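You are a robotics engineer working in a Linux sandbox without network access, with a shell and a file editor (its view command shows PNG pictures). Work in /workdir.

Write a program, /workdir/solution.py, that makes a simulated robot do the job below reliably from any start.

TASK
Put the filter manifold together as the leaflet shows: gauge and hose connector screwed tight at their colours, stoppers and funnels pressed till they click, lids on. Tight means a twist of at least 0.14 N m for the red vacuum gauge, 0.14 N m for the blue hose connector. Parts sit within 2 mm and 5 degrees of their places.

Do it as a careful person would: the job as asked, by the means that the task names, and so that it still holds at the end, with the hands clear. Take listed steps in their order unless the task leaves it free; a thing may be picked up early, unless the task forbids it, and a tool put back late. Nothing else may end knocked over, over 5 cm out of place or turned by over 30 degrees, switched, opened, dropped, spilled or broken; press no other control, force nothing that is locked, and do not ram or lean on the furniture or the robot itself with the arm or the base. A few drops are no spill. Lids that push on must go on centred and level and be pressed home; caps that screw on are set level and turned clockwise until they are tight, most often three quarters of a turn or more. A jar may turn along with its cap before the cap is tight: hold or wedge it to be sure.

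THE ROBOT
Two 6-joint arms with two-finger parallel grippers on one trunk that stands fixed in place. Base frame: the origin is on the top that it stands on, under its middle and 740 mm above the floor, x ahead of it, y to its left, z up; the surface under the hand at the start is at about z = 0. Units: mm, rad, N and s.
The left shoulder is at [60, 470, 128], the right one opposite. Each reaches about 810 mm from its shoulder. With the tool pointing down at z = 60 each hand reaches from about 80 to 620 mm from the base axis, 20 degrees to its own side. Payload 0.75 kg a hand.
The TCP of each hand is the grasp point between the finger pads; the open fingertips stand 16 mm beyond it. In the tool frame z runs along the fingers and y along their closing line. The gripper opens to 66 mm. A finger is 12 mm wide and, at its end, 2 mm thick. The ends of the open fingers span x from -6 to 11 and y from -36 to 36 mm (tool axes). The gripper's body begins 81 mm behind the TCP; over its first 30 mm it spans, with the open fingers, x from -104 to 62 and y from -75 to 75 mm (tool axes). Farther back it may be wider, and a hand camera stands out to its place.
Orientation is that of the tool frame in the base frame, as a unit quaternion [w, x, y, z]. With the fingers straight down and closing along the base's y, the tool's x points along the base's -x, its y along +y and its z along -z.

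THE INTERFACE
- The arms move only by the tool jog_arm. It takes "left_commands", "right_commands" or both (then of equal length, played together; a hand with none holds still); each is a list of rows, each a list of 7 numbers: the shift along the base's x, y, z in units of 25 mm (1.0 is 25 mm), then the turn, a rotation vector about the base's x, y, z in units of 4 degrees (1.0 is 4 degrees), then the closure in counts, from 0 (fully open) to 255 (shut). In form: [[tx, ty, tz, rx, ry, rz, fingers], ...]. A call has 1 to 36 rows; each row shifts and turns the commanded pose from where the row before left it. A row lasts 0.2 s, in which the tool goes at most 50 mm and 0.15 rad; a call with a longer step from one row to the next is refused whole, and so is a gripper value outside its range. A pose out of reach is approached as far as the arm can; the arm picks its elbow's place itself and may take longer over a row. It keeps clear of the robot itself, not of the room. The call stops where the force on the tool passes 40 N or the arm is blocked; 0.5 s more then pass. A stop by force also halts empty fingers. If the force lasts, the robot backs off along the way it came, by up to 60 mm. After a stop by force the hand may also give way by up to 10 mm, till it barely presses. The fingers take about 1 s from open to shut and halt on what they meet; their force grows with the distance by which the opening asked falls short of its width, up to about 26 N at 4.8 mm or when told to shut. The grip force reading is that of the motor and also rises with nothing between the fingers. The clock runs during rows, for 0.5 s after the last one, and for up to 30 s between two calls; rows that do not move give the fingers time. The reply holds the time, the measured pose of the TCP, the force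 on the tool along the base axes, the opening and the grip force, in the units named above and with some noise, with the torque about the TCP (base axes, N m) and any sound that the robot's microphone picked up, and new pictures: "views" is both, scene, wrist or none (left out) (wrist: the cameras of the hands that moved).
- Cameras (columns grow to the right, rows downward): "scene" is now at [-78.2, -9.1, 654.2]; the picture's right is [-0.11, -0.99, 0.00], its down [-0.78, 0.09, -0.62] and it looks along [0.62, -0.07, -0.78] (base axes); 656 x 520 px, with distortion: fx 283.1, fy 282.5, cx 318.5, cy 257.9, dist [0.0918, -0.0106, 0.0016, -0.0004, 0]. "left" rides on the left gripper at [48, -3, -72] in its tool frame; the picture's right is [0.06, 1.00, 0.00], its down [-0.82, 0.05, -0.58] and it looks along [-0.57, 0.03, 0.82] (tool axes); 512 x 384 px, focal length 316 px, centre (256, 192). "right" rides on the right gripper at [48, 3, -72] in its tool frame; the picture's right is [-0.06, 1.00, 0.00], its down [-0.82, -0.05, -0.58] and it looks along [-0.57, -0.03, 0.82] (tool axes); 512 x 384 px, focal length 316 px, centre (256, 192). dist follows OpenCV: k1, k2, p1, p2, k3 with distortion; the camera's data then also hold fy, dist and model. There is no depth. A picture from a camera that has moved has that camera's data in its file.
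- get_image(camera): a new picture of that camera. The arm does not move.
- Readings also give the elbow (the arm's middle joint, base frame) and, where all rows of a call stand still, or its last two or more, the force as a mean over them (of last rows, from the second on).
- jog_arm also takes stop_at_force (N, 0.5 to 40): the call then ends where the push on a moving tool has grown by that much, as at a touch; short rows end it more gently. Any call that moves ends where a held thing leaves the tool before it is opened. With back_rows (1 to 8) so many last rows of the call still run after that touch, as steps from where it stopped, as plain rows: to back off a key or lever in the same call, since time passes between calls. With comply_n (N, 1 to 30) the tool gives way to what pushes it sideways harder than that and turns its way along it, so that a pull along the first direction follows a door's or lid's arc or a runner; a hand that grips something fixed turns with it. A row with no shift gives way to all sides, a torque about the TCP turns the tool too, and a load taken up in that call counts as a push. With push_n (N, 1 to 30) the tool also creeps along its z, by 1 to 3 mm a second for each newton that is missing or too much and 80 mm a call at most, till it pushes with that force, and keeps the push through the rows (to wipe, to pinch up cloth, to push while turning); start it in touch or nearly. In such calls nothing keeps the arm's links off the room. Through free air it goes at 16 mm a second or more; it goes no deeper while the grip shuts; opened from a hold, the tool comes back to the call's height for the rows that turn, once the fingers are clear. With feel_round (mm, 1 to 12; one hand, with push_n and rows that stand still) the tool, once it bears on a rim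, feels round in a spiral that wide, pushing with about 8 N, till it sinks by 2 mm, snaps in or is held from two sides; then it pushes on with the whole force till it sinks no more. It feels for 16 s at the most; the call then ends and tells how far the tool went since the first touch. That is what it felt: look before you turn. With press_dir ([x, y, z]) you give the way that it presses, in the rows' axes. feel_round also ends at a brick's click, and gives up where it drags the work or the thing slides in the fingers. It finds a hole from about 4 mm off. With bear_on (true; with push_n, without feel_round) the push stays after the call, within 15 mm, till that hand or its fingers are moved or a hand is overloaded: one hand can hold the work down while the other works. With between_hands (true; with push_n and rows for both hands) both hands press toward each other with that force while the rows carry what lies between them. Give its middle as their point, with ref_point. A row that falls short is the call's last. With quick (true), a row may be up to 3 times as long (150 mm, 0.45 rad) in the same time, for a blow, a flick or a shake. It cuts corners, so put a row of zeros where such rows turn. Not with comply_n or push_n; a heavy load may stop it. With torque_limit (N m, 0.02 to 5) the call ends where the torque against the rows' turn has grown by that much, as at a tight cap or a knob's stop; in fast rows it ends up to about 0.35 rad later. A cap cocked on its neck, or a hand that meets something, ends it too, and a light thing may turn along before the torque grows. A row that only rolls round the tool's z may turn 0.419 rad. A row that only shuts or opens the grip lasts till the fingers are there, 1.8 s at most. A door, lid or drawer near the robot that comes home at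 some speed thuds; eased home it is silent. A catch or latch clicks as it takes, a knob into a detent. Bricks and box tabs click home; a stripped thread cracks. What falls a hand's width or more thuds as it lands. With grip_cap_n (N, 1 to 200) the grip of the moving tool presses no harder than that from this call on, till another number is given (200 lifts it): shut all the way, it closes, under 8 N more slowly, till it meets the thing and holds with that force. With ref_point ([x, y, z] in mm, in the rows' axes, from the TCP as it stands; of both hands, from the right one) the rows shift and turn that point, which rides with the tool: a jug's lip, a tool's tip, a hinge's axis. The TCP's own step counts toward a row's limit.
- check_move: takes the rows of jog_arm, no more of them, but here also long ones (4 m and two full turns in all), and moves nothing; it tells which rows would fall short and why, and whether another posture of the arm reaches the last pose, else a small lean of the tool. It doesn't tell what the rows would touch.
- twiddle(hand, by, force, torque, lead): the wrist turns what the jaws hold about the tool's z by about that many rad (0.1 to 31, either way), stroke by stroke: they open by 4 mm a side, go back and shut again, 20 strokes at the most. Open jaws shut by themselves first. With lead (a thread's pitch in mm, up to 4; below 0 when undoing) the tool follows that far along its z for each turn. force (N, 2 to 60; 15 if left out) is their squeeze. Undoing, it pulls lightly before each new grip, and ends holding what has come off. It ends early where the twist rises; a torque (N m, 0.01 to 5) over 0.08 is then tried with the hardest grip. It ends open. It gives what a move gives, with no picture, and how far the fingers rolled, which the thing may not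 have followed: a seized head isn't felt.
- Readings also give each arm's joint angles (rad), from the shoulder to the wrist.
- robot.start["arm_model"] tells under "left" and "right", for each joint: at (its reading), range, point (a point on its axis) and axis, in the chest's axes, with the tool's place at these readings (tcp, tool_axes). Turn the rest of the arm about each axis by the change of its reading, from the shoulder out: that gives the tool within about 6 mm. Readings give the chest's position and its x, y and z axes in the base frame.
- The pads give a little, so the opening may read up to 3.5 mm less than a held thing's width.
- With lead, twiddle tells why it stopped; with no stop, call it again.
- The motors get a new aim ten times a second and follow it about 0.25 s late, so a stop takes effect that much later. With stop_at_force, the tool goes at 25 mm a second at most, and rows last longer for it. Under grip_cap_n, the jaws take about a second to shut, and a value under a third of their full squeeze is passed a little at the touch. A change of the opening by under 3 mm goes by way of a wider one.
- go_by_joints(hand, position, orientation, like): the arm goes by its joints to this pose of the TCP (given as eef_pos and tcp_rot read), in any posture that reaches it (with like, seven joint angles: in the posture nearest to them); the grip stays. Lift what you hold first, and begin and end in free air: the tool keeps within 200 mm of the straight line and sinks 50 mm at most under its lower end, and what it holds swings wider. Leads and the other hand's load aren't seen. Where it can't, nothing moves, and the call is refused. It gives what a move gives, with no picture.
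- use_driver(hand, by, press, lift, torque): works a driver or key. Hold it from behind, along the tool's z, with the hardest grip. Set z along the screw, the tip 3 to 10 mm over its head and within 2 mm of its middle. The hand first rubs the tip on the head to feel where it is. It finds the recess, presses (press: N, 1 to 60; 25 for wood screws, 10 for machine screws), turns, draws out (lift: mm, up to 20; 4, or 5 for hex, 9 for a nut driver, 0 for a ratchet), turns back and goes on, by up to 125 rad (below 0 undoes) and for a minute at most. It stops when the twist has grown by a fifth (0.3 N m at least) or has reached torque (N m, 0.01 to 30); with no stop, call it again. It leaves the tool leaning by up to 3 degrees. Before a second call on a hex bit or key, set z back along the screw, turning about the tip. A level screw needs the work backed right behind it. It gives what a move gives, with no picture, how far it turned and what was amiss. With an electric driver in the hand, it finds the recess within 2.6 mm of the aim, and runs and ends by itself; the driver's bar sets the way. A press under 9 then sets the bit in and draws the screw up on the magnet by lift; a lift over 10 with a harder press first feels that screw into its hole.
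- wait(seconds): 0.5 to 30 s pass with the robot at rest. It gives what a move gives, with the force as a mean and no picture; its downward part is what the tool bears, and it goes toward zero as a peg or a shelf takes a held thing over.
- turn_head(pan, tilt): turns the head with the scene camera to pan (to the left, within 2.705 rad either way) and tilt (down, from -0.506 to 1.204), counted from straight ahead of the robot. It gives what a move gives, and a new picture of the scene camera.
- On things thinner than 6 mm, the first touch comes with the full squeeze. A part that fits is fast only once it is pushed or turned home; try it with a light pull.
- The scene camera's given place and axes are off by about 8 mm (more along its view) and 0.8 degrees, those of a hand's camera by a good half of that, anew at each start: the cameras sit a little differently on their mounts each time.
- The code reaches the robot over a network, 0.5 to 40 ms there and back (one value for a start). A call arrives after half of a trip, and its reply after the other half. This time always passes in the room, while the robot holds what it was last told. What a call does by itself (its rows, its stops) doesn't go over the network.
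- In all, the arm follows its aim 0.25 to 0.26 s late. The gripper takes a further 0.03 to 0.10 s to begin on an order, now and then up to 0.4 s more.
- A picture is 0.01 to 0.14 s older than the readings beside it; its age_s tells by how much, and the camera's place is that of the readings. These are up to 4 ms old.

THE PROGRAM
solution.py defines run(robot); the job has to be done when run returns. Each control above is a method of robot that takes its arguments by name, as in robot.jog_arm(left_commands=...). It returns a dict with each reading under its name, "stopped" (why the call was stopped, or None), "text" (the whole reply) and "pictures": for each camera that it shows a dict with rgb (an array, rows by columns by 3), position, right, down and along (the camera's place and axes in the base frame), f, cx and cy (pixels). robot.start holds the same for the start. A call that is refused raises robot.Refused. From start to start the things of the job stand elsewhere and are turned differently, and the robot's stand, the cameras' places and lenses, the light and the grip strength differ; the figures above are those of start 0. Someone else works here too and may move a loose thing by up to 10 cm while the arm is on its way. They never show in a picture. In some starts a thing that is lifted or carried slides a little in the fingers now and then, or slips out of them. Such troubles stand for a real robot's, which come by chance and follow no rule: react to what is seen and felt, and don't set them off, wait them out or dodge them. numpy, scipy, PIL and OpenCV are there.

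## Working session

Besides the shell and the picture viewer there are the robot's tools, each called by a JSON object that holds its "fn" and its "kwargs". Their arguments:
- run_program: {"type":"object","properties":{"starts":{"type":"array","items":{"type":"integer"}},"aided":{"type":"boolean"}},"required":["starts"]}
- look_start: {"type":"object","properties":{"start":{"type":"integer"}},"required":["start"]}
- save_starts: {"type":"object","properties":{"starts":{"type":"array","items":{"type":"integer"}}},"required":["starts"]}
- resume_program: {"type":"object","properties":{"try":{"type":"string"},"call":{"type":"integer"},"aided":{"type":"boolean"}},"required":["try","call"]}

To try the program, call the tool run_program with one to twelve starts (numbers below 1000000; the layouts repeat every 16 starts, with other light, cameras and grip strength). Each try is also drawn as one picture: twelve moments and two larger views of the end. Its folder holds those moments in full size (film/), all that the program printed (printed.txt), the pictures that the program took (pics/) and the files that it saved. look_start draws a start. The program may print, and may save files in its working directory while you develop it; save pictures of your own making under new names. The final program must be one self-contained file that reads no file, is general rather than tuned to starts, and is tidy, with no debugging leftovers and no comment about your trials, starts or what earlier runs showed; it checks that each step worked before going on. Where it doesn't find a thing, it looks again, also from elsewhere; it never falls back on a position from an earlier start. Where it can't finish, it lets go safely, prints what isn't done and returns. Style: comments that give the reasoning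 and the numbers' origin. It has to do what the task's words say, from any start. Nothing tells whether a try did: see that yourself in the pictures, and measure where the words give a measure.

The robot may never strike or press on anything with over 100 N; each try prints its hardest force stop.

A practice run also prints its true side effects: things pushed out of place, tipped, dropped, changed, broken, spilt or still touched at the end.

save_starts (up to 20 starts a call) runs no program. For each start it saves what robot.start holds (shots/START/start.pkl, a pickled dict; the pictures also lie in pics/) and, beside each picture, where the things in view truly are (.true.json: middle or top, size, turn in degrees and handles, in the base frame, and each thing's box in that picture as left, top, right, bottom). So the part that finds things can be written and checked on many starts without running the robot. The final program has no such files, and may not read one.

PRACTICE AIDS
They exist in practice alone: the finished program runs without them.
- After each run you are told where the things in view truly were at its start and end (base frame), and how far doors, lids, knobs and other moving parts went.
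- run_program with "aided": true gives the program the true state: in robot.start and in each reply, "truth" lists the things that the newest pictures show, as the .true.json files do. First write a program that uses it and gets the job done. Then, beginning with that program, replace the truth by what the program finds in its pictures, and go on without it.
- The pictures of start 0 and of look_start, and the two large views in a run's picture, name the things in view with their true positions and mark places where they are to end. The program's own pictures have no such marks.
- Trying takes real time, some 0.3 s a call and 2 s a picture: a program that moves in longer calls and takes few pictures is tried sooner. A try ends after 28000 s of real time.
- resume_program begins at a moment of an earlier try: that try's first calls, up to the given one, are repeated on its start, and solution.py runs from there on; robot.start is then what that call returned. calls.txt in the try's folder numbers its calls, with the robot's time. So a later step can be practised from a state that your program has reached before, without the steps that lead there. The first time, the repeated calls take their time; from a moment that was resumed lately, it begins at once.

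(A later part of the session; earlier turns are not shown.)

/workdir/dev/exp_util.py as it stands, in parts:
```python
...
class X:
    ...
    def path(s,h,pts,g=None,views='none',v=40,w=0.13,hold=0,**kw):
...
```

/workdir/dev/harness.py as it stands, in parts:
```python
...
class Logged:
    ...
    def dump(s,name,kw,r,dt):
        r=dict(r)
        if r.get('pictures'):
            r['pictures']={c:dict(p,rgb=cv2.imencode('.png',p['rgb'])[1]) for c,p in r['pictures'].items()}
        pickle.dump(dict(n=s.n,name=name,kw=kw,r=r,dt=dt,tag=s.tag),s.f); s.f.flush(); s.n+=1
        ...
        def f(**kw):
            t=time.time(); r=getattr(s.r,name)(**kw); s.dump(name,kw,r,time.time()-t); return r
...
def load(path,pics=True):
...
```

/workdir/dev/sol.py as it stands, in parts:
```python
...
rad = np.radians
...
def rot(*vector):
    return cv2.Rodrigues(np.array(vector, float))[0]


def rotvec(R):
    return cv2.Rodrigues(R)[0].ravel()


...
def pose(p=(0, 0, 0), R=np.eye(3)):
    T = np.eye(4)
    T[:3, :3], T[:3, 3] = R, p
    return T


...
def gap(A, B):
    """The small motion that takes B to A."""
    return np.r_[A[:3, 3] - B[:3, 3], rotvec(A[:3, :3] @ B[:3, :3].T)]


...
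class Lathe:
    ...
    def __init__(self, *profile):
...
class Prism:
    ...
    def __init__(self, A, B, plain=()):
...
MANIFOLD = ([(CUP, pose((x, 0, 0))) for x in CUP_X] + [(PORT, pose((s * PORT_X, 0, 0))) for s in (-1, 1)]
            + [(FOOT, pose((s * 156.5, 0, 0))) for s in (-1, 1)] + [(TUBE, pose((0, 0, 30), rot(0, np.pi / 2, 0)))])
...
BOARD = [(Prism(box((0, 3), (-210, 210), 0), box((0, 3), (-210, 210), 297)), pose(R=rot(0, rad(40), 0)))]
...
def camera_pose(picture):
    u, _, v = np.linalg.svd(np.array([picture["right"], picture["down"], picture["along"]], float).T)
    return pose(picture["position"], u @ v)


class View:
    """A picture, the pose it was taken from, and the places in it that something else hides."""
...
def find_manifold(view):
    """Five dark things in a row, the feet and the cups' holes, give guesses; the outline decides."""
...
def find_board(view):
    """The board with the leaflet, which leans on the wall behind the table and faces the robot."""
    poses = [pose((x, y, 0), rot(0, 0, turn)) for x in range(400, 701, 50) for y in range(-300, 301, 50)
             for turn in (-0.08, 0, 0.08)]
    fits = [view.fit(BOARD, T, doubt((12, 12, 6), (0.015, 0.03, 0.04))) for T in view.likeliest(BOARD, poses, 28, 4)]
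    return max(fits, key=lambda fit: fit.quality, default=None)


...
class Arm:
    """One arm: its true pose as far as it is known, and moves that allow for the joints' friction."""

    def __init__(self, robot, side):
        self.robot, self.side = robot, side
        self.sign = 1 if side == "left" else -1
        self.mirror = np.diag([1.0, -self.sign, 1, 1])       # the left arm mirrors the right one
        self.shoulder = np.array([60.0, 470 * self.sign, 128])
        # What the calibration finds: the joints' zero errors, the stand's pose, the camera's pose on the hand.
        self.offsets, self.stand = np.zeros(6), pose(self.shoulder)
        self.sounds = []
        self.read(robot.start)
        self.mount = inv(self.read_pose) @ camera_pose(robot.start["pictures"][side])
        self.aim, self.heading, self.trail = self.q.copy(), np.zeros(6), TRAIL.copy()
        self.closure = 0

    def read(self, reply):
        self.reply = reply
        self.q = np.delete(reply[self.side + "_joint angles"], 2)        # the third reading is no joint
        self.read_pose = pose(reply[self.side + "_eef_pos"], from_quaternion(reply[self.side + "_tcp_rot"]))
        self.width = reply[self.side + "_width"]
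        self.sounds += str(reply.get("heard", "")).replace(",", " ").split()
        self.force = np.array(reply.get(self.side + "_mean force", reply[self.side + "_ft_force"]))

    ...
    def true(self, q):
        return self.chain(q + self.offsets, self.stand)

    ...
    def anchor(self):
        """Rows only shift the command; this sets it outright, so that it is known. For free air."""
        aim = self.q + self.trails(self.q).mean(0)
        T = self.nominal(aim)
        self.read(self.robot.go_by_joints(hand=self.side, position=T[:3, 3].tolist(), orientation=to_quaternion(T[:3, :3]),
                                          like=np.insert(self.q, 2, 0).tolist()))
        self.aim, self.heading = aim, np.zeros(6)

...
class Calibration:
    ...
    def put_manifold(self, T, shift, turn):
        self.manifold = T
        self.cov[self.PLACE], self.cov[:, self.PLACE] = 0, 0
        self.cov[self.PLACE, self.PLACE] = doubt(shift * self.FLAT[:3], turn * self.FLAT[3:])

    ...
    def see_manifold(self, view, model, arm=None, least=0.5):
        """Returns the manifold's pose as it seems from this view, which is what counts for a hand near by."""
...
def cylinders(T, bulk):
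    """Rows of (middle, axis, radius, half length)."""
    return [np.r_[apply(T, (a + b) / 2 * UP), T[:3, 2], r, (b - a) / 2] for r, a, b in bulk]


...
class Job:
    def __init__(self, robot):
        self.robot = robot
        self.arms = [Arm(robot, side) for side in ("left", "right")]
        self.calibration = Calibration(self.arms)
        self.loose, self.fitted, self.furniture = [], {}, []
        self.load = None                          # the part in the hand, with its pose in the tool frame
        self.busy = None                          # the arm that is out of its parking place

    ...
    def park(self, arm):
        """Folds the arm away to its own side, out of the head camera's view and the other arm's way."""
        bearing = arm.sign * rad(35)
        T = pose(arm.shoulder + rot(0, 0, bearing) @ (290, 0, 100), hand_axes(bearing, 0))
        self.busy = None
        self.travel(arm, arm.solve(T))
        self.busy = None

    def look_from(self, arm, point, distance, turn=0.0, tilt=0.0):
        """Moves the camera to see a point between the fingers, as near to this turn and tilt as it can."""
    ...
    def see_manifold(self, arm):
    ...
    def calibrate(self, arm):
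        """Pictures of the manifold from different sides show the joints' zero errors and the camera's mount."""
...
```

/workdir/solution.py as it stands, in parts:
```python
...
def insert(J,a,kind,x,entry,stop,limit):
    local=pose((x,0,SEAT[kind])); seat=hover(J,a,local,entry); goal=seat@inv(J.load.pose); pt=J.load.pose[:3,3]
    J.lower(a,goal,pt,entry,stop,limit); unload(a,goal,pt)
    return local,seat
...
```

```bash
cd /workdir; cat dev/phys1.py; cat dev/t_find.py; cat dev/harness.py; cat dev/show.py
```

```text
# ---- physics tests
import time
from harness import Logged
np.set_printoptions(precision=1,suppress=True,linewidth=170)
DEG=np.array([1,1,1,57.3,57.3,57.3]); LOG=open('notes.txt','w'); RB=[None]
def note(*a): print(RB[0].n-1,*a,file=LOG,flush=True)
NAMES={'red vacuum gauge':('gauge',21),'blue hose connector':('connector',25),'blue stopper':('stopper',12.5),'filter base':('base',25.25),'glass frit':('frit',4.5),'filter funnel':('funnel',39),'funnel lid':('lid',12.5)}
def truth_parts(T):
    for t in T:
        if t['name'] in NAMES:
            k,h=NAMES[t['name']]; R=rot(0,0,rad(t['yaw']))@rot(rad(t.get('tilt',0)),0,0); yield Part(k,pose(np.array(t['centre'])-R[:,2]*h,R),doubt(3,.04,R[:,2]*h))
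def setup(robot):
    rb=RB[0]=Logged(robot); J=Job(rb); T=robot.start['truth']; m=[t for t in T if t['name']=='steel manifold'][0]
    J.calibration.put_manifold(pose([*m['centre'][:2],0],rot(0,0,rad(m['yaw']))),1,.01); J.loose=list(truth_parts(T))
    for a in J.arms: a.anchor(); note('anchor',sounds(a),(a.aim-a.q)*1e3,a.reply['clock']); J.park(a)
    return J
def sounds(a): return [l for l in a.reply['text'].split('\n') if not l.startswith(('left','right_','chest','clock','head',"right joints"))]
def state(J,a,seat,tag):
    d=gap(a.tool()@J.load.pose,seat)*DEG; note(tag,d,'F',a.force,'w',a.width,sounds(a))
def hover(J,a,seat,entry):
    cost,seat=J.place_options(a,J.load.kind,J.load.pose,J.calibration.manifold@seat); note('place cost',cost); seat=inv(J.calibration.manifold)@seat
    J.travel(a,a.solve(shifted(J.calibration.manifold@seat@inv(J.load.pose),(entry+38)*UP)),rest=2,views='wrist')
    J.see_load(a); M=J.see_manifold(a); M=J.calibration.manifold if M is None else M
    a.glide(shifted(M@seat@inv(J.load.pose),(entry+20)*UP),speed=10,rest=2,views='wrist'); J.see_load(a); M2=J.see_manifold(a)
    return (M if M2 is None else M2)@seat
def unload(a,T,pt):
    for _ in range(3):
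        if a.force[2]<7: break
        a.lean(T,5-a.force[2],pt); note('  unload',-a.miss(T,pt)[0]*DEG,a.force,sounds(a))
def insert(J,a,kind,x,entry,stop,limit):
    local=pose((x,0,SEAT[kind])); seat=hover(J,a,local,entry); goal=seat@inv(J.load.pose); pt=J.load.pose[:3,3]
    J.lower(a,goal,pt,entry,stop,limit); unload(a,goal,pt)
    return local,seat
def check(J,a,kind,x,local):
    M=J.see_manifold(a); M=J.calibration.manifold if M is None else M
    p=Part(kind,M@local,doubt(2,.1 if x else .05)); J.see_part(a,p); note('rel',(inv(M)@p.pose)[:3,3],(inv(M)@p.pose)[:3,2]*57.3,[(t.kind,t.pose[2,3],round(t.lean()*57.3)) for t in truth_parts(a.reply['truth']) if norm(t.pose[:2,3]-p.pose[:2,3])<30],a.sounds)
    return p
def release(J,a,kind,x,local):
    a.grip(KINDS[kind].width+12); a.send([],rest=1); J.load=None; note('released',sounds(a))
    a.glide(backed(a.tool(),40),speed=12,rest=2,views='wrist'); p=check(J,a,kind,x,local)
    J.fitted[kind,x]=Part(kind,local,None); return p
def tamp(J,a,kind,x,local,p,top,opening):
    R=a.tool()[:3,:3]; corner=np.array([min((-.4,9.6),key=lambda c:(R@(c,0,0))[2]) if abs(R[2,0])>.05 else TIP_X,0,TIP_Z])
    T=pose(apply(p.pose,top*UP)-R@corner,R); a.closure=int(255*(1-opening/66)); a.glide(shifted(T,30*UP),speed=10,rest=3); a.glide(shifted(T,14*UP),speed=10,rest=1)
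    J.lower(a,T,corner,0,-6,22); unload(a,T,corner); a.glide(shifted(a.tool(),12*UP),speed=8); a.closure=0; a.glide(backed(a.tool(),15),speed=8,rest=4,views='wrist'); check(J,a,kind,x,local)
def fetch(J,a,part,seat,tilts=(0,10,20,30,40)):
    J.look_from(a,part.middle(),190); J.see_part(a,part,2,.03)
    opts=[(J.pick_options(a,part,t)[0]+J.place_options(a,part.kind,inv(hold(part.kind,0,t)),seat)[0]+(t/.35)**2,t) for t in rad(tilts)]
    J.pick(a,part,min(opts)[1])
def nearest(J,kind,p): return min((t for t in J.loose if t.kind==kind),key=lambda t:norm(t.middle()-p)+300*t.lean())
def run(robot):
    J=setup(robot); L,R=J.arms; M=J.calibration.manifold; key=tuple(M[:2,3].round().astype(int))
    if key not in((330,-30),(340,-172)):
        J.calibrate(R); J.calibrate(L); x=0.
        for kind,a,entry,stop,limit in(('stopper',L,13,-6,7 if key==(267,-24) else 22),('base',L,27,1.5,9),('frit',L,5,1,7),('funnel',R,8,-6,25),('lid',R,7.5,-4,10)):
            fetch(J,a,nearest(J,kind,np.array([300,250*a.sign,0])),J.calibration.manifold@pose((x,0,SEAT[kind])))
            local,seat=insert(J,a,kind,x,entry,stop,limit); p=release(J,a,kind,x,local)
            if kind=='stopper' and 'snap' not in a.sounds: tamp(J,a,kind,x,local,p,25,22)
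            if kind=='lid': tamp(J,a,kind,x,local,p,25,0)
    else:
        J.calibrate(R); a=R
        kind,x,p=('connector',PORT_X,(281,-430,6)) if key==(330,-30) else ('gauge',-PORT_X,(282,-299,8))
        J.look_from(a,np.array(p)+20.*UP,160); part=Part(kind,pose(p),doubt(6,.05));J.see_part(a,part); J.loose=[t for t in J.loose if t.kind!=kind]+[part]
        fetch(J,a,part,J.calibration.manifold@pose((x,0,SEAT[kind])),(30,)); local,seat=insert(J,a,kind,x,8,-3,8); p=release(J,a,kind,x,local)
        a.send([],rest=10,views='wrist'); p=check(J,a,kind,x,local)
        R0=hand_axes(np.arctan2(*(p.pose[:3,3]-a.shoulder)[1::-1]),0); T=pose(apply(J.calibration.manifold@local,{'gauge':28,'connector':15.5}[kind]*UP)-R0@(0,0,TIP_Z),R0)
        J.travel(a,a.solve(backed(T,45)),rest=2,views='wrist'); check(J,a,kind,x,local); a.glide(backed(T,18),speed=10,rest=1); J.close_in(a,T); a.slacken(); note('slack',gap(T,a.tool())*DEG)
        for k in range(8):
            r=RB[0].twiddle(hand=a.side,by=5,force=15,torque=0.18,lead=1.); lead=a.aim-a.q; a.read(r); a.aim=a.q+lead; note('twiddle',gap(T,a.tool())*DEG,a.q[5],a.width,sounds(a),r['clock'])
            a.send([],rest=1,views='wrist'); check(J,a,kind,x,local)
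            if 'stopped' in r['text']: break
        for sign in(1,):
            a.grip(KINDS[kind].width+10); q=a.aim.copy(); q[5]=-1.5; a.send([q],rest=2); a.grip(0); a.send([],rest=2,views='wrist')
            for k in range(45):
                q=a.aim.copy(); q[5]+=.03 if k<25 else .06; a.send([q],rest=2,**({'views':'wrist'} if k%11==10 else {})); note('ramp q6 %.3f lag %.3f'%(a.q[5],a.aim[5]-a.q[5]),'%.2f'%a.reply['right_torque'][2],a.width,sounds(a))
        release(J,a,kind,x,local)
    note('trail',L.trail*1e3,R.trail*1e3)
import pickle,json,sys,time
sys.path.insert(0,'/workdir/dev')
from sol import *
np.set_printoptions(precision=1,suppress=True,linewidth=200)
def draw(im,v,model,T,col):
    P,_,_=v.outline(model,T,v.hidden)
    for x,y in v.project(apply(T,P)): cv2.circle(im,(int(round(x*2+.5)),int(round(y*2+.5))),1,col,-1)
ims=[]
for s in range(32):
    S=pickle.load(open(f'shots/{s}/start.pkl','rb')); p=S['pictures']['scene']; v=View(p,camera_pose(p))
    m=[t for t in json.load(open(f'shots/{s}/pics/000_scene.true.json'))['things'] if 'manif' in t['name']][0]
    t=time.time(); f=find_manifold(v); t1=time.time(); b=find_board(v); t2=time.time()
    yaw=np.degrees(rotvec(f.pose[:3,:3])[2]); yaw=np.degrees(np.arctan2(f.pose[1,0],f.pose[0,0]))
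    print(s,'q %.2f'%f.quality,f.pose[:3,3]-(*m['centre'][:2],0),'%.1f'%((yaw-m['yaw']+90)%180-90),'| board q %.2f'%b.quality,b.pose[:3,3],np.degrees(rotvec(b.pose[:3,:3])),'%.1f %.1f s'%(t1-t,t2-t1))
    if s<6:
        im=cv2.resize(p['rgb'][...,::-1],None,fx=2,fy=2); draw(im,v,MANIFOLD,f.pose,(0,255,0)); draw(im,v,BOARD,b.pose,(0,0,255)); ims.append(im[120:760,340:980])
cv2.imwrite('tmp/a.png',np.vstack([np.hstack(ims[i:i+3]) for i in range(0,6,3)]))
import pickle, time, numpy as np, cv2
from kin import *
class Logged:
    def __init__(s,robot):
        s.r=robot; s.start=robot.start; s.Refused=robot.Refused; s.f=open('log.pkl','wb'); s.n=0; s.tag=''
        s.dump('start',{},robot.start,0)
    def dump(s,name,kw,r,dt):
        r=dict(r)
        if r.get('pictures'):
            r['pictures']={c:dict(p,rgb=cv2.imencode('.png',p['rgb'])[1]) for c,p in r['pictures'].items()}
        pickle.dump(dict(n=s.n,name=name,kw=kw,r=r,dt=dt,tag=s.tag),s.f); s.f.flush(); s.n+=1
    def __getattr__(s,name):
        def f(**kw):
            t=time.time(); r=getattr(s.r,name)(**kw); s.dump(name,kw,r,time.time()-t); return r
        return f
def load(path,pics=True):
    out=[]
    with open(path,'rb') as f:
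        while True:
            try: e=pickle.load(f)
            except (EOFError,pickle.UnpicklingError): break
            if pics:
                for p in (e['r'].get('pictures') or {}).values(): p['rgb']=cv2.imdecode(p['rgb'],1)
            out.append(e)
    return out
import sys, cv2, numpy as np
sys.path.insert(0,'/workdir/dev')
from harness import load
# show.py out cols scale crop(x0,y0,x1,y1|-) run:n[,n..][:cam] ...   wrist pictures are turned by 180 deg
out,cols,sc,crop=sys.argv[1],int(sys.argv[2]),float(sys.argv[3]),sys.argv[4]
ims=[]
for a in sys.argv[5:]:
    a=a.split(':'); L=load(f'/workdir/runs/{a[0]}/log.pkl',pics=False); ns=[]
    for t in a[1].split(','):
        if '-' in t: i,j=t.split('-'); ns+=range(int(i),int(j)+1)
        else: ns.append(int(t))
    for e in L:
        if e['n'] in ns:
            for c,p in (e['r'].get('pictures') or {}).items():
                if len(a)>2 and c!=a[2]: continue
                im=cv2.imdecode(p['rgb'],1)[...,::-1]
                if c!='scene': im=im[::-1,::-1]
                if crop!='-': x0,y0,x1,y1=map(int,crop.split(',')); im=im[y0:y1,x0:x1]
                im=cv2.resize(np.ascontiguousarray(im),None,fx=sc,fy=sc,interpolation=cv2.INTER_CUBIC if sc>1 else cv2.INTER_AREA)
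                if ims and im.shape!=ims[0].shape: im=cv2.resize(im,ims[0].shape[1::-1],interpolation=cv2.INTER_AREA)
                cv2.putText(im,f"{a[0][4:]}:{e['n']}{c[0]} {e['tag'][:28]}",(3,13),0,0.42,(0,255,255),1); ims.append(im)
while len(ims)%cols: ims.append(np.zeros_like(ims[0]))
cv2.imwrite(out,np.vstack([np.hstack(ims[i:i+cols]) for i in range(0,len(ims),cols)]))
```

```bash
cd /workdir; ls runs; ls runs/*/ | head -80; ls shots/0 shots/0/pics start0 start0/pics; cat shots/0/pics/000_scene.true.json | python -c "
import json,sys
d=json.load(sys.stdin)
print(d.keys())
for t in d['things']: print(t)
"; cat dev/colstat.py
```

```text
002_start1
003_start0
004_start0
004_start11
004_start2
004_start7
005_start1
005_start12
005_start4
005_start5
005_start8
006_start12
006_start8
007_start12
007_start8
008_start15
008_start8
008_start9
009_start15
009_start2
009_start8
009_start9
010_start15
010_start2
010_start8
010_start9
runs/002_start1/:
pics

runs/003_start0/:
calls.txt
film
film.png
pics
printed.txt
solution.py

runs/004_start0/:
calls.txt
film
film.png
log.pkl
pics
printed.txt
solution.py

runs/004_start11/:
calls.txt
film
film.png
log.pkl
pics
printed.txt
solution.py

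runs/004_start2/:
calls.txt
film
film.png
log.pkl
pics
printed.txt
solution.py

runs/004_start7/:
calls.txt
film
film.png
log.pkl
pics
printed.txt
solution.py

runs/005_start1/:
calls.txt
film
film.png
log.pkl
pics
printed.txt
solution.py

runs/005_start12/:
calls.txt
film
film.png
log.pkl
pics
printed.txt
solution.py

runs/005_start4/:
calls.txt
film
film.png
log.pkl
pics
printed.txt
solution.py

runs/005_start5/:
calls.txt
film
film.png
log.pkl
pics
shots/0:
pics
start.pkl

shots/0/pics:
000_left.json
000_left.png
000_left.true.json
000_right.json
000_right.png
000_right.true.json
000_scene.json
000_scene.png
000_scene.true.json

start0:
pics

start0/pics:
000_left.json
000_left.png
000_right.json
000_right.png
000_scene.json
000_scene.png
dict_keys(['time_s', 'things'])
{'name': 'steel manifold', 'centre': [336.0, -79.0, 38.0], 'size': [322.0, 120.0, 75.0], 'yaw': -89.0, 'tilt': 0, 'foot_top_z': [0.0, 75.0], 'box': [264, 262, 391, 315]}
{'name': 'filter base', 'centre': [519.0, 387.0, 16.0], 'size': [52.0, 52.0, 50.0], 'yaw': 92.0, 'tilt': 60, 'foot_top_z': [-22.0, 54.0], 'box': [148, 240, 169, 259]}
{'name': 'glass frit', 'centre': [367.0, 323.0, 17.0], 'size': [44.0, 44.0, 9.0], 'yaw': -90.0, 'tilt': 0, 'foot_top_z': [12.0, 21.0], 'box': [161, 284, 181, 301]}
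{'name': 'funnel lid', 'centre': [367.0, -307.0, 19.0], 'size': [60.0, 60.0, 25.0], 'yaw': -90.0, 'tilt': 0, 'foot_top_z': [6.0, 31.0], 'box': [395, 259, 418, 277]}
{'name': 'filter base', 'centre': [505.0, 199.0, 25.0], 'size': [52.0, 52.0, 50.0], 'yaw': -52.0, 'tilt': 0, 'foot_top_z': [0.0, 51.0], 'box': [213, 233, 233, 252]}
{'name': 'glass frit', 'centre': [367.0, 235.0, 17.0], 'size': [44.0, 44.0, 9.0], 'yaw': -90.0, 'tilt': 0, 'foot_top_z': [12.0, 21.0], 'box': [198, 280, 216, 296]}
{'name': 'funnel lid', 'centre': [406.0, -399.0, 19.0], 'size': [60.0, 60.0, 25.0], 'yaw': 123.0, 'tilt': 0, 'foot_top_z': [6.0, 31.0], 'box': [422, 246, 445, 263]}
{'name': 'filter base', 'centre': [196.0, 26.0, 25.0], 'size': [52.0, 52.0, 50.0], 'yaw': -180.0, 'tilt': 0, 'foot_top_z': [0.0, 51.0], 'box': [277, 323, 301, 348]}
{'name': 'glass frit', 'centre': [367.0, 147.0, 17.0], 'size': [44.0, 44.0, 9.0], 'yaw': -90.0, 'tilt': 0, 'foot_top_z': [12.0, 21.0], 'box': [233, 276, 250, 292]}
{'name': 'funnel lid', 'centre': [367.0, -483.0, 19.0], 'size': [60.0, 60.0, 25.0], 'yaw': -90.0, 'tilt': 0, 'foot_top_z': [6.0, 31.0], 'box': [457, 253, 481, 271]}
{'name': 'blue stopper', 'centre': [301.0, 378.0, 15.0], 'size': [36.0, 36.0, 25.0], 'yaw': -84.0, 'tilt': 15, 'foot_top_z': [-2.0, 33.0], 'box': [129, 309, 150, 326]}
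{'name': 'filter funnel', 'centre': [465.0, -251.0, 43.0], 'size': [60.0, 60.0, 78.0], 'yaw': 51.0, 'tilt': 10, 'foot_top_z': [-2.0, 89.0], 'box': [368, 220, 390, 253]}
{'name': 'blue stopper', 'centre': [236.0, 238.0, 16.0], 'size': [36.0, 36.0, 25.0], 'yaw': 36.0, 'tilt': 20, 'foot_top_z': [-4.0, 36.0], 'box': [187, 327, 206, 344]}
{'name': 'filter funnel', 'centre': [613.0, -375.0, 39.0], 'size': [60.0, 60.0, 78.0], 'yaw': -40.0, 'tilt': 0, 'foot_top_z': [0.0, 78.0], 'box': [393, 186, 417, 216]}
{'name': 'blue stopper', 'centre': [144.0, 130.0, 13.0], 'size': [36.0, 36.0, 25.0], 'yaw': -47.0, 'tilt': 0, 'foot_top_z': [0.0, 25.0], 'box': [234, 359, 252, 379]}
{'name': 'filter funnel', 'centre': [647.0, -515.0, 39.0], 'size': [60.0, 60.0, 78.0], 'yaw': -58.0, 'tilt': 0, 'foot_top_z': [0.0, 78.0], 'box': [431, 176, 458, 206]}
import pickle,json,numpy as np,cv2,sys
sys.path.insert(0,'/workdir/dev')
from sol import *
np.set_printoptions(precision=2,suppress=True,linewidth=200)
SP={'blue stopper':(12,25-12.5),'filter base':(10,21),'glass frit':(8,4.5),'filter funnel':(0,0),'funnel lid':(19,-4),'red vacuum gauge':(21,10),'blue hose connector':(12,-8)}
out={}
ims=[]
for s in range(32):
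    S=pickle.load(open(f'shots/{s}/start.pkl','rb'))
    for cam in('scene','left','right'):
        p=S['pictures'][cam]; v=View(p,camera_pose(p)); T=json.load(open(f'shots/{s}/pics/000_{cam}.true.json'))['things']
        im=p['rgb'].astype(float)
        if cam=='scene':
            g=np.stack(np.meshgrid(np.arange(100,250,5.),np.arange(-200,100,5.),[0.]),-1).reshape(-1,3); c=v.at(v.image,v.project(g)); out.setdefault('table',[]).append(np.median(c[c.sum(1)>0],0))
            out.setdefault('wall',[]).append(np.median(im[10:40,150:550].reshape(-1,3),0))
            if s>=16: ims.append(p['rgb'][90:400,20:640,::-1])
        for t in T:
            if t['name'] not in SP or 'box' not in t: continue
            x0,y0,x1,y1=t['box']; c=im[y0:y1,x0:x1].reshape(-1,3)
            if len(c)<50: continue
            r,g,b=c.T+5; n=t['name']
            key={'blue stopper':np.log(b/r),'blue hose connector':np.log(b/r),'filter funnel':np.log(r/b),'red vacuum gauge':np.log(r/g),'filter base':b,'glass frit':b,'funnel lid':g}[n]
            o=np.argsort(-key); k=len(o); out.setdefault(n+(' S' if cam=='scene' else ' W'),[]).append(np.median(c[o[k//20:k//4]],0))
for n in sorted(out):
    c=np.array(out[n]); r,g,b=c.T+5
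    print(f'{n:24s}',len(c),'rgb',np.median(c,0),'g',np.percentile(g,[3,97]),'ln r/b',np.percentile(np.log(r/b),[3,50,97]),'ln r/g',np.percentile(np.log(r/g),[3,50,97]))
cv2.imwrite('tmp/a.png',np.vstack([np.hstack(ims[i:i+3]) for i in range(0,15,3)]))
```

View /workdir/tmp/a.png

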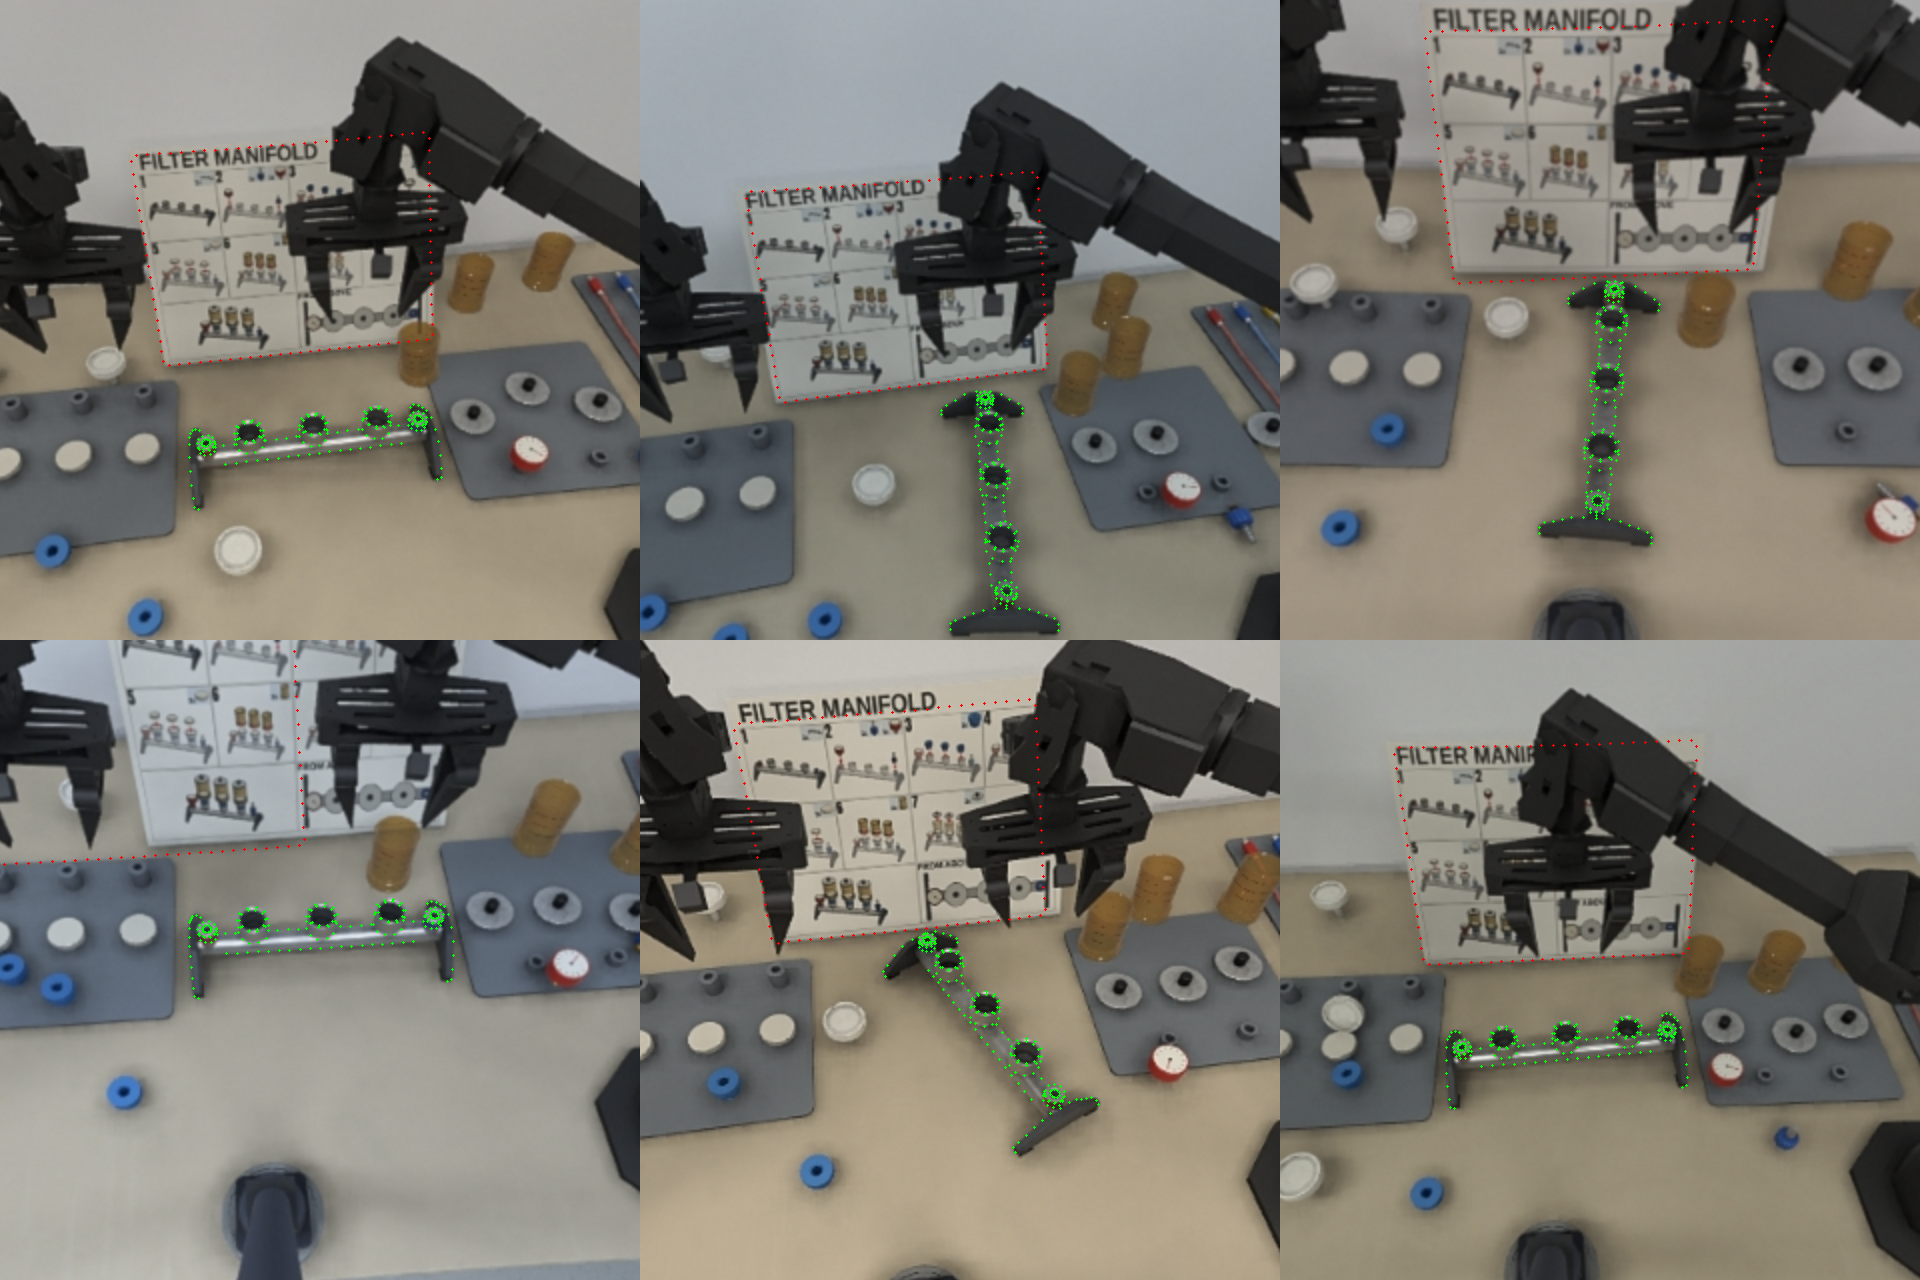

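```bash
cd /workdir; awk '/pick lid/{f=1} f' runs/010_start15/notes.txt | cut -c1-200 | tail -42; echo ======; grep -n "ramp" runs/010_start8/notes.txt | cut -c1-90 | head -26
```

```text
141   lower [-0.5 -0.3 17.8  0.2 -0.6  0.4] [ 5.9 10.   4. ] []
142   lower [ 0.3 -0.8 13.3  0.3 -0.1  0.4] [ 4.6 11.3  3.4] []
143   lower [ 0.7 -0.3 12.   0.5 -0.1  0.4] [5.  9.1 3.8] []
144   lower [-0.3  0.4 11.5  0.5 -0.1 -0.1] [5.5 8.6 3.3] []
145   lower [ 0.1 -0.4  6.2  0.1 -0.5  0.4] [ 2.7  4.2 -1.8] []
146   lower [ 0.2 -0.1  6.4  0.4 -0.   0.4] [2.9 7.9 2.3] []
147   lower [-0.5  0.2  3.2  0.3 -0.1  0.4] [5.5 9.1 3.3] []
148   lower [-0.8  0.6  2.2  0.4 -0.1 -0. ] [5.  9.7 6.4] []
149   lower [-0.2  0.2  2.   0.9 -0.3  0.4] [3.3 8.8 5.5] []
150   lower [-0.7 -0.1  1.9  0.9 -0.4  0.4] [3.6 8.8 8.1] []
151   lower [-1.9 -0.8  2.2  0.6 -0.7  0.5] [0.2 2.5 5. ] []
152   lower [-1.6 -0.3  2.   0.8 -0.3  0.9] [0.9 3.3 7.8] []
153   lower [-1.  -0.7  2.   1.  -0.1  0.9] [-2.4 -3.3  5.5] []
154   lower [-1.6 -0.4  2.1  0.7 -0.5  0.5] [ 0.3 -1.3  9.7] []
155   lower [-1.1  0.2  2.   0.7 -0.5  0.5] [-2.3 -3.9 11.3] []
156   unload [-0.8  0.6  2.2  0.5 -0.4  0.5] [-2.8 -4.5  4.4] []
158 released []
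159 manifold None None
159 part lid q 0.73 n 143 [-0.5 -0.6  1.3  0.  -0.3  0. ] at [290.6 -22.8 174.8]
159 rel [  0.5  -0.6 174.8] [ 0.  -0.3 57.3] [('base', np.float64(59.75), 0), ('lid', np.float64(173.5), 0), ('frit', np.float64(106.5), 0), ('funnel', np.float64(103.0), 0), ('stopper', np.float64(61
161   lower [-1.5 -0.  16.8  0.2  0.   0.2] [ 6.5 12.8  3.8] []
162   lower [ 0.  -0.4 12.8  0.2 -0.1  0. ] [4.4 9.3 2.8] []
163   lower [0.1 0.1 4.3 0.1 0.  0.3] [ 6.  11.6  2.7] []
164   lower [-0.9  0.5  4.   0.1  0.   0.4] [4.2 5.5 0.4] []
165   lower [-0.8  0.2  1.9 -0.  -0.1 -0.3] [ 1.4  4.1 -0.6] []
166   lower [-0.8  0.4  1.4  0.5  0.2  0. ] [ 4.7 10.4  5.2] []
167   lower [-0.9  0.1  1.3  0.3 -0.5  0.4] [ 6.2 10.1  9. ] []
168   lower [-1.6  0.2  1.3  0.4 -0.3  0.3] [1.8 3.9 4.7] []
169   lower [-0.7  0.4  1.1  0.6 -0.3  0.3] [ 4.2  8.5 11.8] []
170   lower [-1.1 -0.4  1.1  0.6 -0.2  0.3] [ 3.5  7.  12.4] []
171   lower [-1.5 -1.9  1.5  0.3  0.2  0.2] [-2.2 -2.8  7.2] []
172   lower [-1.  -1.5  1.1 -0.   0.2  0.2] [-4.2 -6.2  8.9] []
173   lower [-0.3 -1.1  1.1 -0.1  0.2  0.2] [-4.3 -7.  11.6] []
174   lower [-0.4 -1.1  1.1 -0.1  0.3  0.3] [-3.5 -5.8 15.5] []
175   lower [ 0.  -0.6  1.  -0.1  0.1  0.2] [-0.1  0.7 24.8] []
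176   unload [ 1.   0.8  1.4 -0.2  0.   0.3] [-4.1 -8.4 -2.1] []
178 manifold q 0.65 n 272 [ 0.2 -0.8  0.7 -0.2 -0.2  0.1]
178 part lid q 0.73 n 146 [-0.1 -0.   0.1  0.9 -0.7 -0.3] at [290.9 -22.4 174.2]
178 rel [  0.   -0.1 173.6] [ 0.9 -0.7 57.3] [('base', np.float64(59.75), 0), ('lid', np.float64(173.5), 0), ('frit', np.float64(106.5), 0), ('funnel', np.float64(103.0), 0), ('stopper', np.float64(61
178 trail [[  2.1   7.8   4.    1.2   2.4   2.3]
 [ -2.8 -11.4 -13.8  -3.5  -5.5  -3.7]] [[  2.8  10.4  -4.5   4.6   4.3   2.6]
 [ -3.9 -12.3 -16.1  -1.6   0.9  -5.1]]
======
```

```bash
cd /workdir; python - <<'E'
import json,numpy as np,collections
D=collections.defaultdict(list)
for s in range(16):
    seen={}
    for c in ('scene','left','right'):
        for t in json.load(open(f'shots/{s}/pics/000_{c}.true.json'))['things']:
            seen[(t['name'],tuple(t['centre']))]=t
    for t in seen.values(): D[t['name']].append((*t['centre'],t.get('tilt',0),t['foot_top_z'][0]))
for n,v in D.items():
    v=np.array(v); print(n,len(v),'x',v[:,0].min(),v[:,0].max(),'y',v[:,1].min(),v[:,1].max(),'tilt/z',sorted(collections.Counter((int(a[3]),int(a[2])) for a in v).items()))
E
```

```text
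steel manifold 16 x 267.0 340.0 y -172.0 -24.0 tilt/z [((0, 38), 16)]
filter base 48 x 105.0 624.0 y -82.0 416.0 tilt/z [((0, 25), 32), ((0, 31), 14), ((60, 16), 1), ((60, 22), 1)]
glass frit 48 x 310.0 381.0 y 147.0 374.0 tilt/z [((0, 17), 48)]
funnel lid 48 x 297.0 406.0 y -556.0 -257.0 tilt/z [((0, 19), 47), ((9, 16), 1)]
blue stopper 48 x 90.0 313.0 y 68.0 404.0 tilt/z [((0, 13), 22), ((0, 19), 20), ((15, 15), 1), ((16, 15), 2), ((18, 16), 1), ((20, 16), 1), ((73, 15), 1)]
filter funnel 48 x 386.0 647.0 y -529.0 -132.0 tilt/z [((0, 39), 14), ((0, 45), 21), ((7, 42), 6), ((7, 43), 1), ((8, 43), 1), ((9, 43), 1), ((10, 43), 2), ((10, 44), 2)]
```

```bash
cd /workdir; grep -n "ramp" runs/010_start9/notes.txt | cut -c1-90 | head -30; grep "twiddle" runs/010_start9/notes.txt runs/010_start8/notes.txt| cut -c1-330 | head; tail -5 runs/010_start8/printed.txt | cut -c1-1500; grep -c . runs/010_start8/notes.txt; grep -n "ramp" runs/009_start8/notes.txt | cut -c1-90 | head -30
```

```text
79:56 ramp q6 -1.489 lag 0.019 0.33 40.8 []
80:57 ramp q6 -1.463 lag 0.023 0.39 40.6 []
81:58 ramp q6 -1.443 lag 0.033 0.47 40.6 []
82:59 ramp q6 -1.415 lag 0.035 0.52 39.9 []
83:60 ramp q6 -1.384 lag 0.034 0.56 39.9 []
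84:61 ramp q6 -1.358 lag 0.038 0.66 40.5 []
85:62 ramp q6 -1.337 lag 0.047 0.75 40.7 []
86:63 ramp q6 -1.302 lag 0.042 0.67 40.7 []
87:64 ramp q6 -1.271 lag 0.041 0.67 40.7 []
88:65 ramp q6 -1.241 lag 0.041 0.67 40.5 []
89:66 ramp q6 -1.196 lag 0.026 0.44 40.4 []
90:67 ramp q6 -1.169 lag 0.029 0.45 40.0 []
91:68 ramp q6 -1.143 lag 0.033 0.47 39.9 []
92:69 ramp q6 -1.112 lag 0.032 0.47 40.2 []
93:70 ramp q6 -1.084 lag 0.034 0.52 40.2 []
94:71 ramp q6 -1.058 lag 0.038 0.61 40.2 []
95:72 ramp q6 -1.026 lag 0.036 0.68 40.0 []
96:73 ramp q6 -0.986 lag 0.026 0.48 39.7 []
97:74 ramp q6 -0.979 lag 0.049 0.77 39.7 []
98:75 ramp q6 -0.932 lag 0.032 0.64 39.1 []
99:76 ramp q6 -0.883 lag 0.013 0.34 38.2 []
100:77 ramp q6 -0.860 lag 0.020 0.46 37.9 []
101:78 ramp q6 -0.838 lag 0.028 0.52 37.9 []
102:79 ramp q6 -0.799 lag 0.019 0.38 37.6 []
103:80 ramp q6 -0.785 lag 0.035 0.63 37.4 []
104:81 ramp q6 -0.724 lag 0.034 0.57 37.0 []
105:82 ramp q6 -0.641 lag 0.011 0.34 35.0 []
106:83 ramp q6 -0.585 lag 0.015 0.35 34.6 []
107:84 ramp q6 -0.532 lag 0.022 0.43 33.8 []
108:85 ramp q6 -0.473 lag 0.023 0.42 32.8 []
runs/010_start9/notes.txt:42 twiddle [ -3.5   3.4  -2.2   0.2   0.3 105.3] 1.81 66.0 ['fingers rolled: 4.992', 'strokes: 3'] 120.3
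runs/010_start9/notes.txt:44 twiddle [-0.7  0.6 -0.5  0.1  0.3 29.4] 0.499 66.3 ['fingers rolled: 4.992', 'strokes: 4'] 163.2
runs/010_start9/notes.txt:46 twiddle [  0.5   1.3   0.9  -0.1   0.7 135. ] 2.347 63.3 ['fingers rolled: 4.992', 'strokes: 3'] 184.3
runs/010_start9/notes.txt:48 twiddle [-1.2  0.2  1.  -0.1  0.6 59.8] 1.031 65.9 ['fingers rolled: 4.992', 'strokes: 3'] 220.0
runs/010_start9/notes.txt:50 twiddle [-1.4  1.2  1.5 -0.   0.5 80.5] 1.391 62.9 ['fingers rolled: 0.122', 'strokes: 2', 'stopped: the twist at the wrist rose to the torque asked for'] 234.7
runs/010_start8/notes.txt:43 twiddle [  0.3   1.3   2.5  -0.    0.2 106.2] 1.801 66.0 ['fingers rolled: 4.992', 'strokes: 3'] 123.3
runs/010_start8/notes.txt:45 twiddle [ -2.   -4.5  10.4   0.8  -0.3 153.1] 2.615 65.3 ['fingers rolled: 2.827', 'strokes: 3'] 190.1
runs/010_start8/notes.txt:47 twiddle [ 0.1  1.3  9.7  0.5 -0.4 80.2] 1.337 66.2 ['fingers rolled: 4.992', 'strokes: 3'] 243.0
runs/010_start8/notes.txt:49 twiddle [ -7.8   1.3  21.5  -1.9   0.6 174.7] 3.0 37.1 ['fingers rolled: 1.606', 'strokes: 2', 'stopped: the grip shut on nothing'] 310.0
    a.grip(KINDS[kind].width+10); q=a.aim.copy(); q[5]=-1.5; a.send([q],rest=2); a.grip(0); a.send([],rest=2,views='wrist')
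                                                             ~~~~~~^^^^^^^^^^^^
  File "solution.py", line 506, in send
    raise Jolt(self.reply["stopped"] or "out of reach")
<run_path>.Jolt: stopped in row 17 (right hand): the arm was blocked (hand on something outside); the commanded pose is now the measured one
75
```

```bash
cd /workdir; cat > dev/build.py <<'E'
"""build.py: dev/sol.py only | build.py final | build.py dev [testfile]"""
import ast,glob,sys
src=''.join(open(f).read() for f in sorted(glob.glob('/workdir/dev/src/*.py')))
def stripped(src):
    drop=set()
    for n in ast.walk(ast.parse(src)):
        if isinstance(n,ast.Expr) and isinstance(n.value,ast.Call) and getattr(n.value.func,'id','')=='note': drop|=set(range(n.lineno,n.end_lineno+1))
    out=''.join(l for i,l in enumerate(src.splitlines(True),1) if i not in drop); ast.parse(out); assert 'note(' not in out and 'DEG' not in out
    return out
PRE="import os,sys; os.environ['OMP_NUM_THREADS']=os.environ['OPENBLAS_NUM_THREADS']='1'; sys.path.insert(0,'/workdir/dev')\n"
open('/workdir/dev/sol.py','w').write(src+"\n\nDEG=np.array([1,1,1,57.3,57.3,57.3])\ndef note(*a): pass\n")
if len(sys.argv)>1:
    if sys.argv[1]=='final': open('/workdir/solution.py','w').write(stripped(src))
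    else:
        extra=open(f'/workdir/dev/{sys.argv[2]}.py').read() if len(sys.argv)>2 else ''
        open('/workdir/solution.py','w').write(PRE+src+"\n\n"+extra+"\n\n"+open('/workdir/dev/devtail.py').read())
E
cat > dev/devtail.py <<'E'
import time,pickle
from harness import Logged
np.set_printoptions(precision=1,suppress=True,linewidth=200)
DEG=np.array([1,1,1,57.3,57.3,57.3]); LOG=open('notes.txt','w'); RB=[None]
def note(*a):
    if a and a[0]=='VIEW':
        v=a[1]; pickle.dump(dict(n=RB[0].n-1,pose=v.pose,hidden=np.packbits(v.hidden),rest=a[2:]),VIEWS); VIEWS.flush(); return
    print(RB[0].n-1,*a,file=LOG,flush=True)
VIEWS=open('views.pkl','wb')
_run=run
def run(robot):
    RB[0]=Logged(robot); t=time.process_time()
    try: _run(RB[0])
    finally: note('END cpu %.0f'%(time.process_time()-t))
E
python - <<'E'
import re
p='/workdir/dev/src/40_arm.py'; s=open(p).read()
s=s.replace('''    def __init__(self, robot, side):
        self.robot, self.side = robot, side
''','''    def __init__(self, robot, side, sounds):
        self.robot, self.side, self.sounds = robot, side, sounds
''').replace('''        self.sounds = []
''','')
open(p,'w').write(s)
p='/workdir/dev/src/60_job.py'; s=open(p).read()
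s=s.replace('''        self.arms = [Arm(robot, side) for side in ("left", "right")]
''','''        self.sounds = []                          # all that the microphone has picked up
        self.arms = [Arm(robot, side, self.sounds) for side in ("left", "right")]
''')
open(p,'w').write(s)
E
cat > dev/sweep1.py <<'E'
def head_view(J,pan,tilt):
    p=J.robot.turn_head(pan=pan,tilt=tilt)['pictures']['scene']; return View(p,camera_pose(p)@J.calibration.head)
def run(robot):
    J=Job(robot); C=J.calibration
    for a in J.arms: a.anchor(); J.park(a)
    v=head_view(J,0,0.85); note('VIEW',v,'scene'); f=find_manifold(v); note('manifold',f.quality,f.pose[:3,3])
    C.put_manifold(pose(f.pose[:3,3]*(1,1,0),rot(0,0,np.arctan2(f.pose[1,0],f.pose[0,0]))),25,.05)
    g=C.see_manifold(v,MANIFOLD); note('head',g and g.quality,C.manifold[:3,3],gap(C.head,pose())*DEG)
    v=head_view(J,0,0.65); note('VIEW',v,'scene'); b=find_board(v); note('board',b.quality,b.pose[:3,3],rotvec(b.pose[:3,:3])*57.3)
    B=b.pose@BOARD[0][1]
    for z in np.linspace(15,300,8): J.furniture+=cylinders(B@pose((0,0,z),rot(np.pi/2,0,0)),[(22,-220,220)])
    J.furniture+=cylinders(pose(b.pose[:3,3],rot(0,0,np.arctan2(b.pose[1,0],b.pose[0,0]))@rot(0,np.pi/2,0)),[(3000,205,300)])
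    J.furniture+=cylinders(pose(),[(3000,0,90)])
    for a in J.arms:
        J.calibrate(a); note('M',C.manifold[:3,3],gap(C.head,pose())*DEG)
        for r,b in ((520,75),(520,35),(520,-5),(250,0),(250,60)):
            v=J.look_from(a,a.shoulder*(1,1,0)+rot(0,0,-a.sign*rad(b))@(r,0,20),340,0,rad(-10))
            if v: note('VIEW',v,a.side,C.manifold,B)
            else: note('no view',r,b)
    J.park(a); v=head_view(J,0,0.85); note('VIEW',v,'scene',C.manifold,B)
E
python dev/build.py dev sweep1
```

```text
(no output)
```

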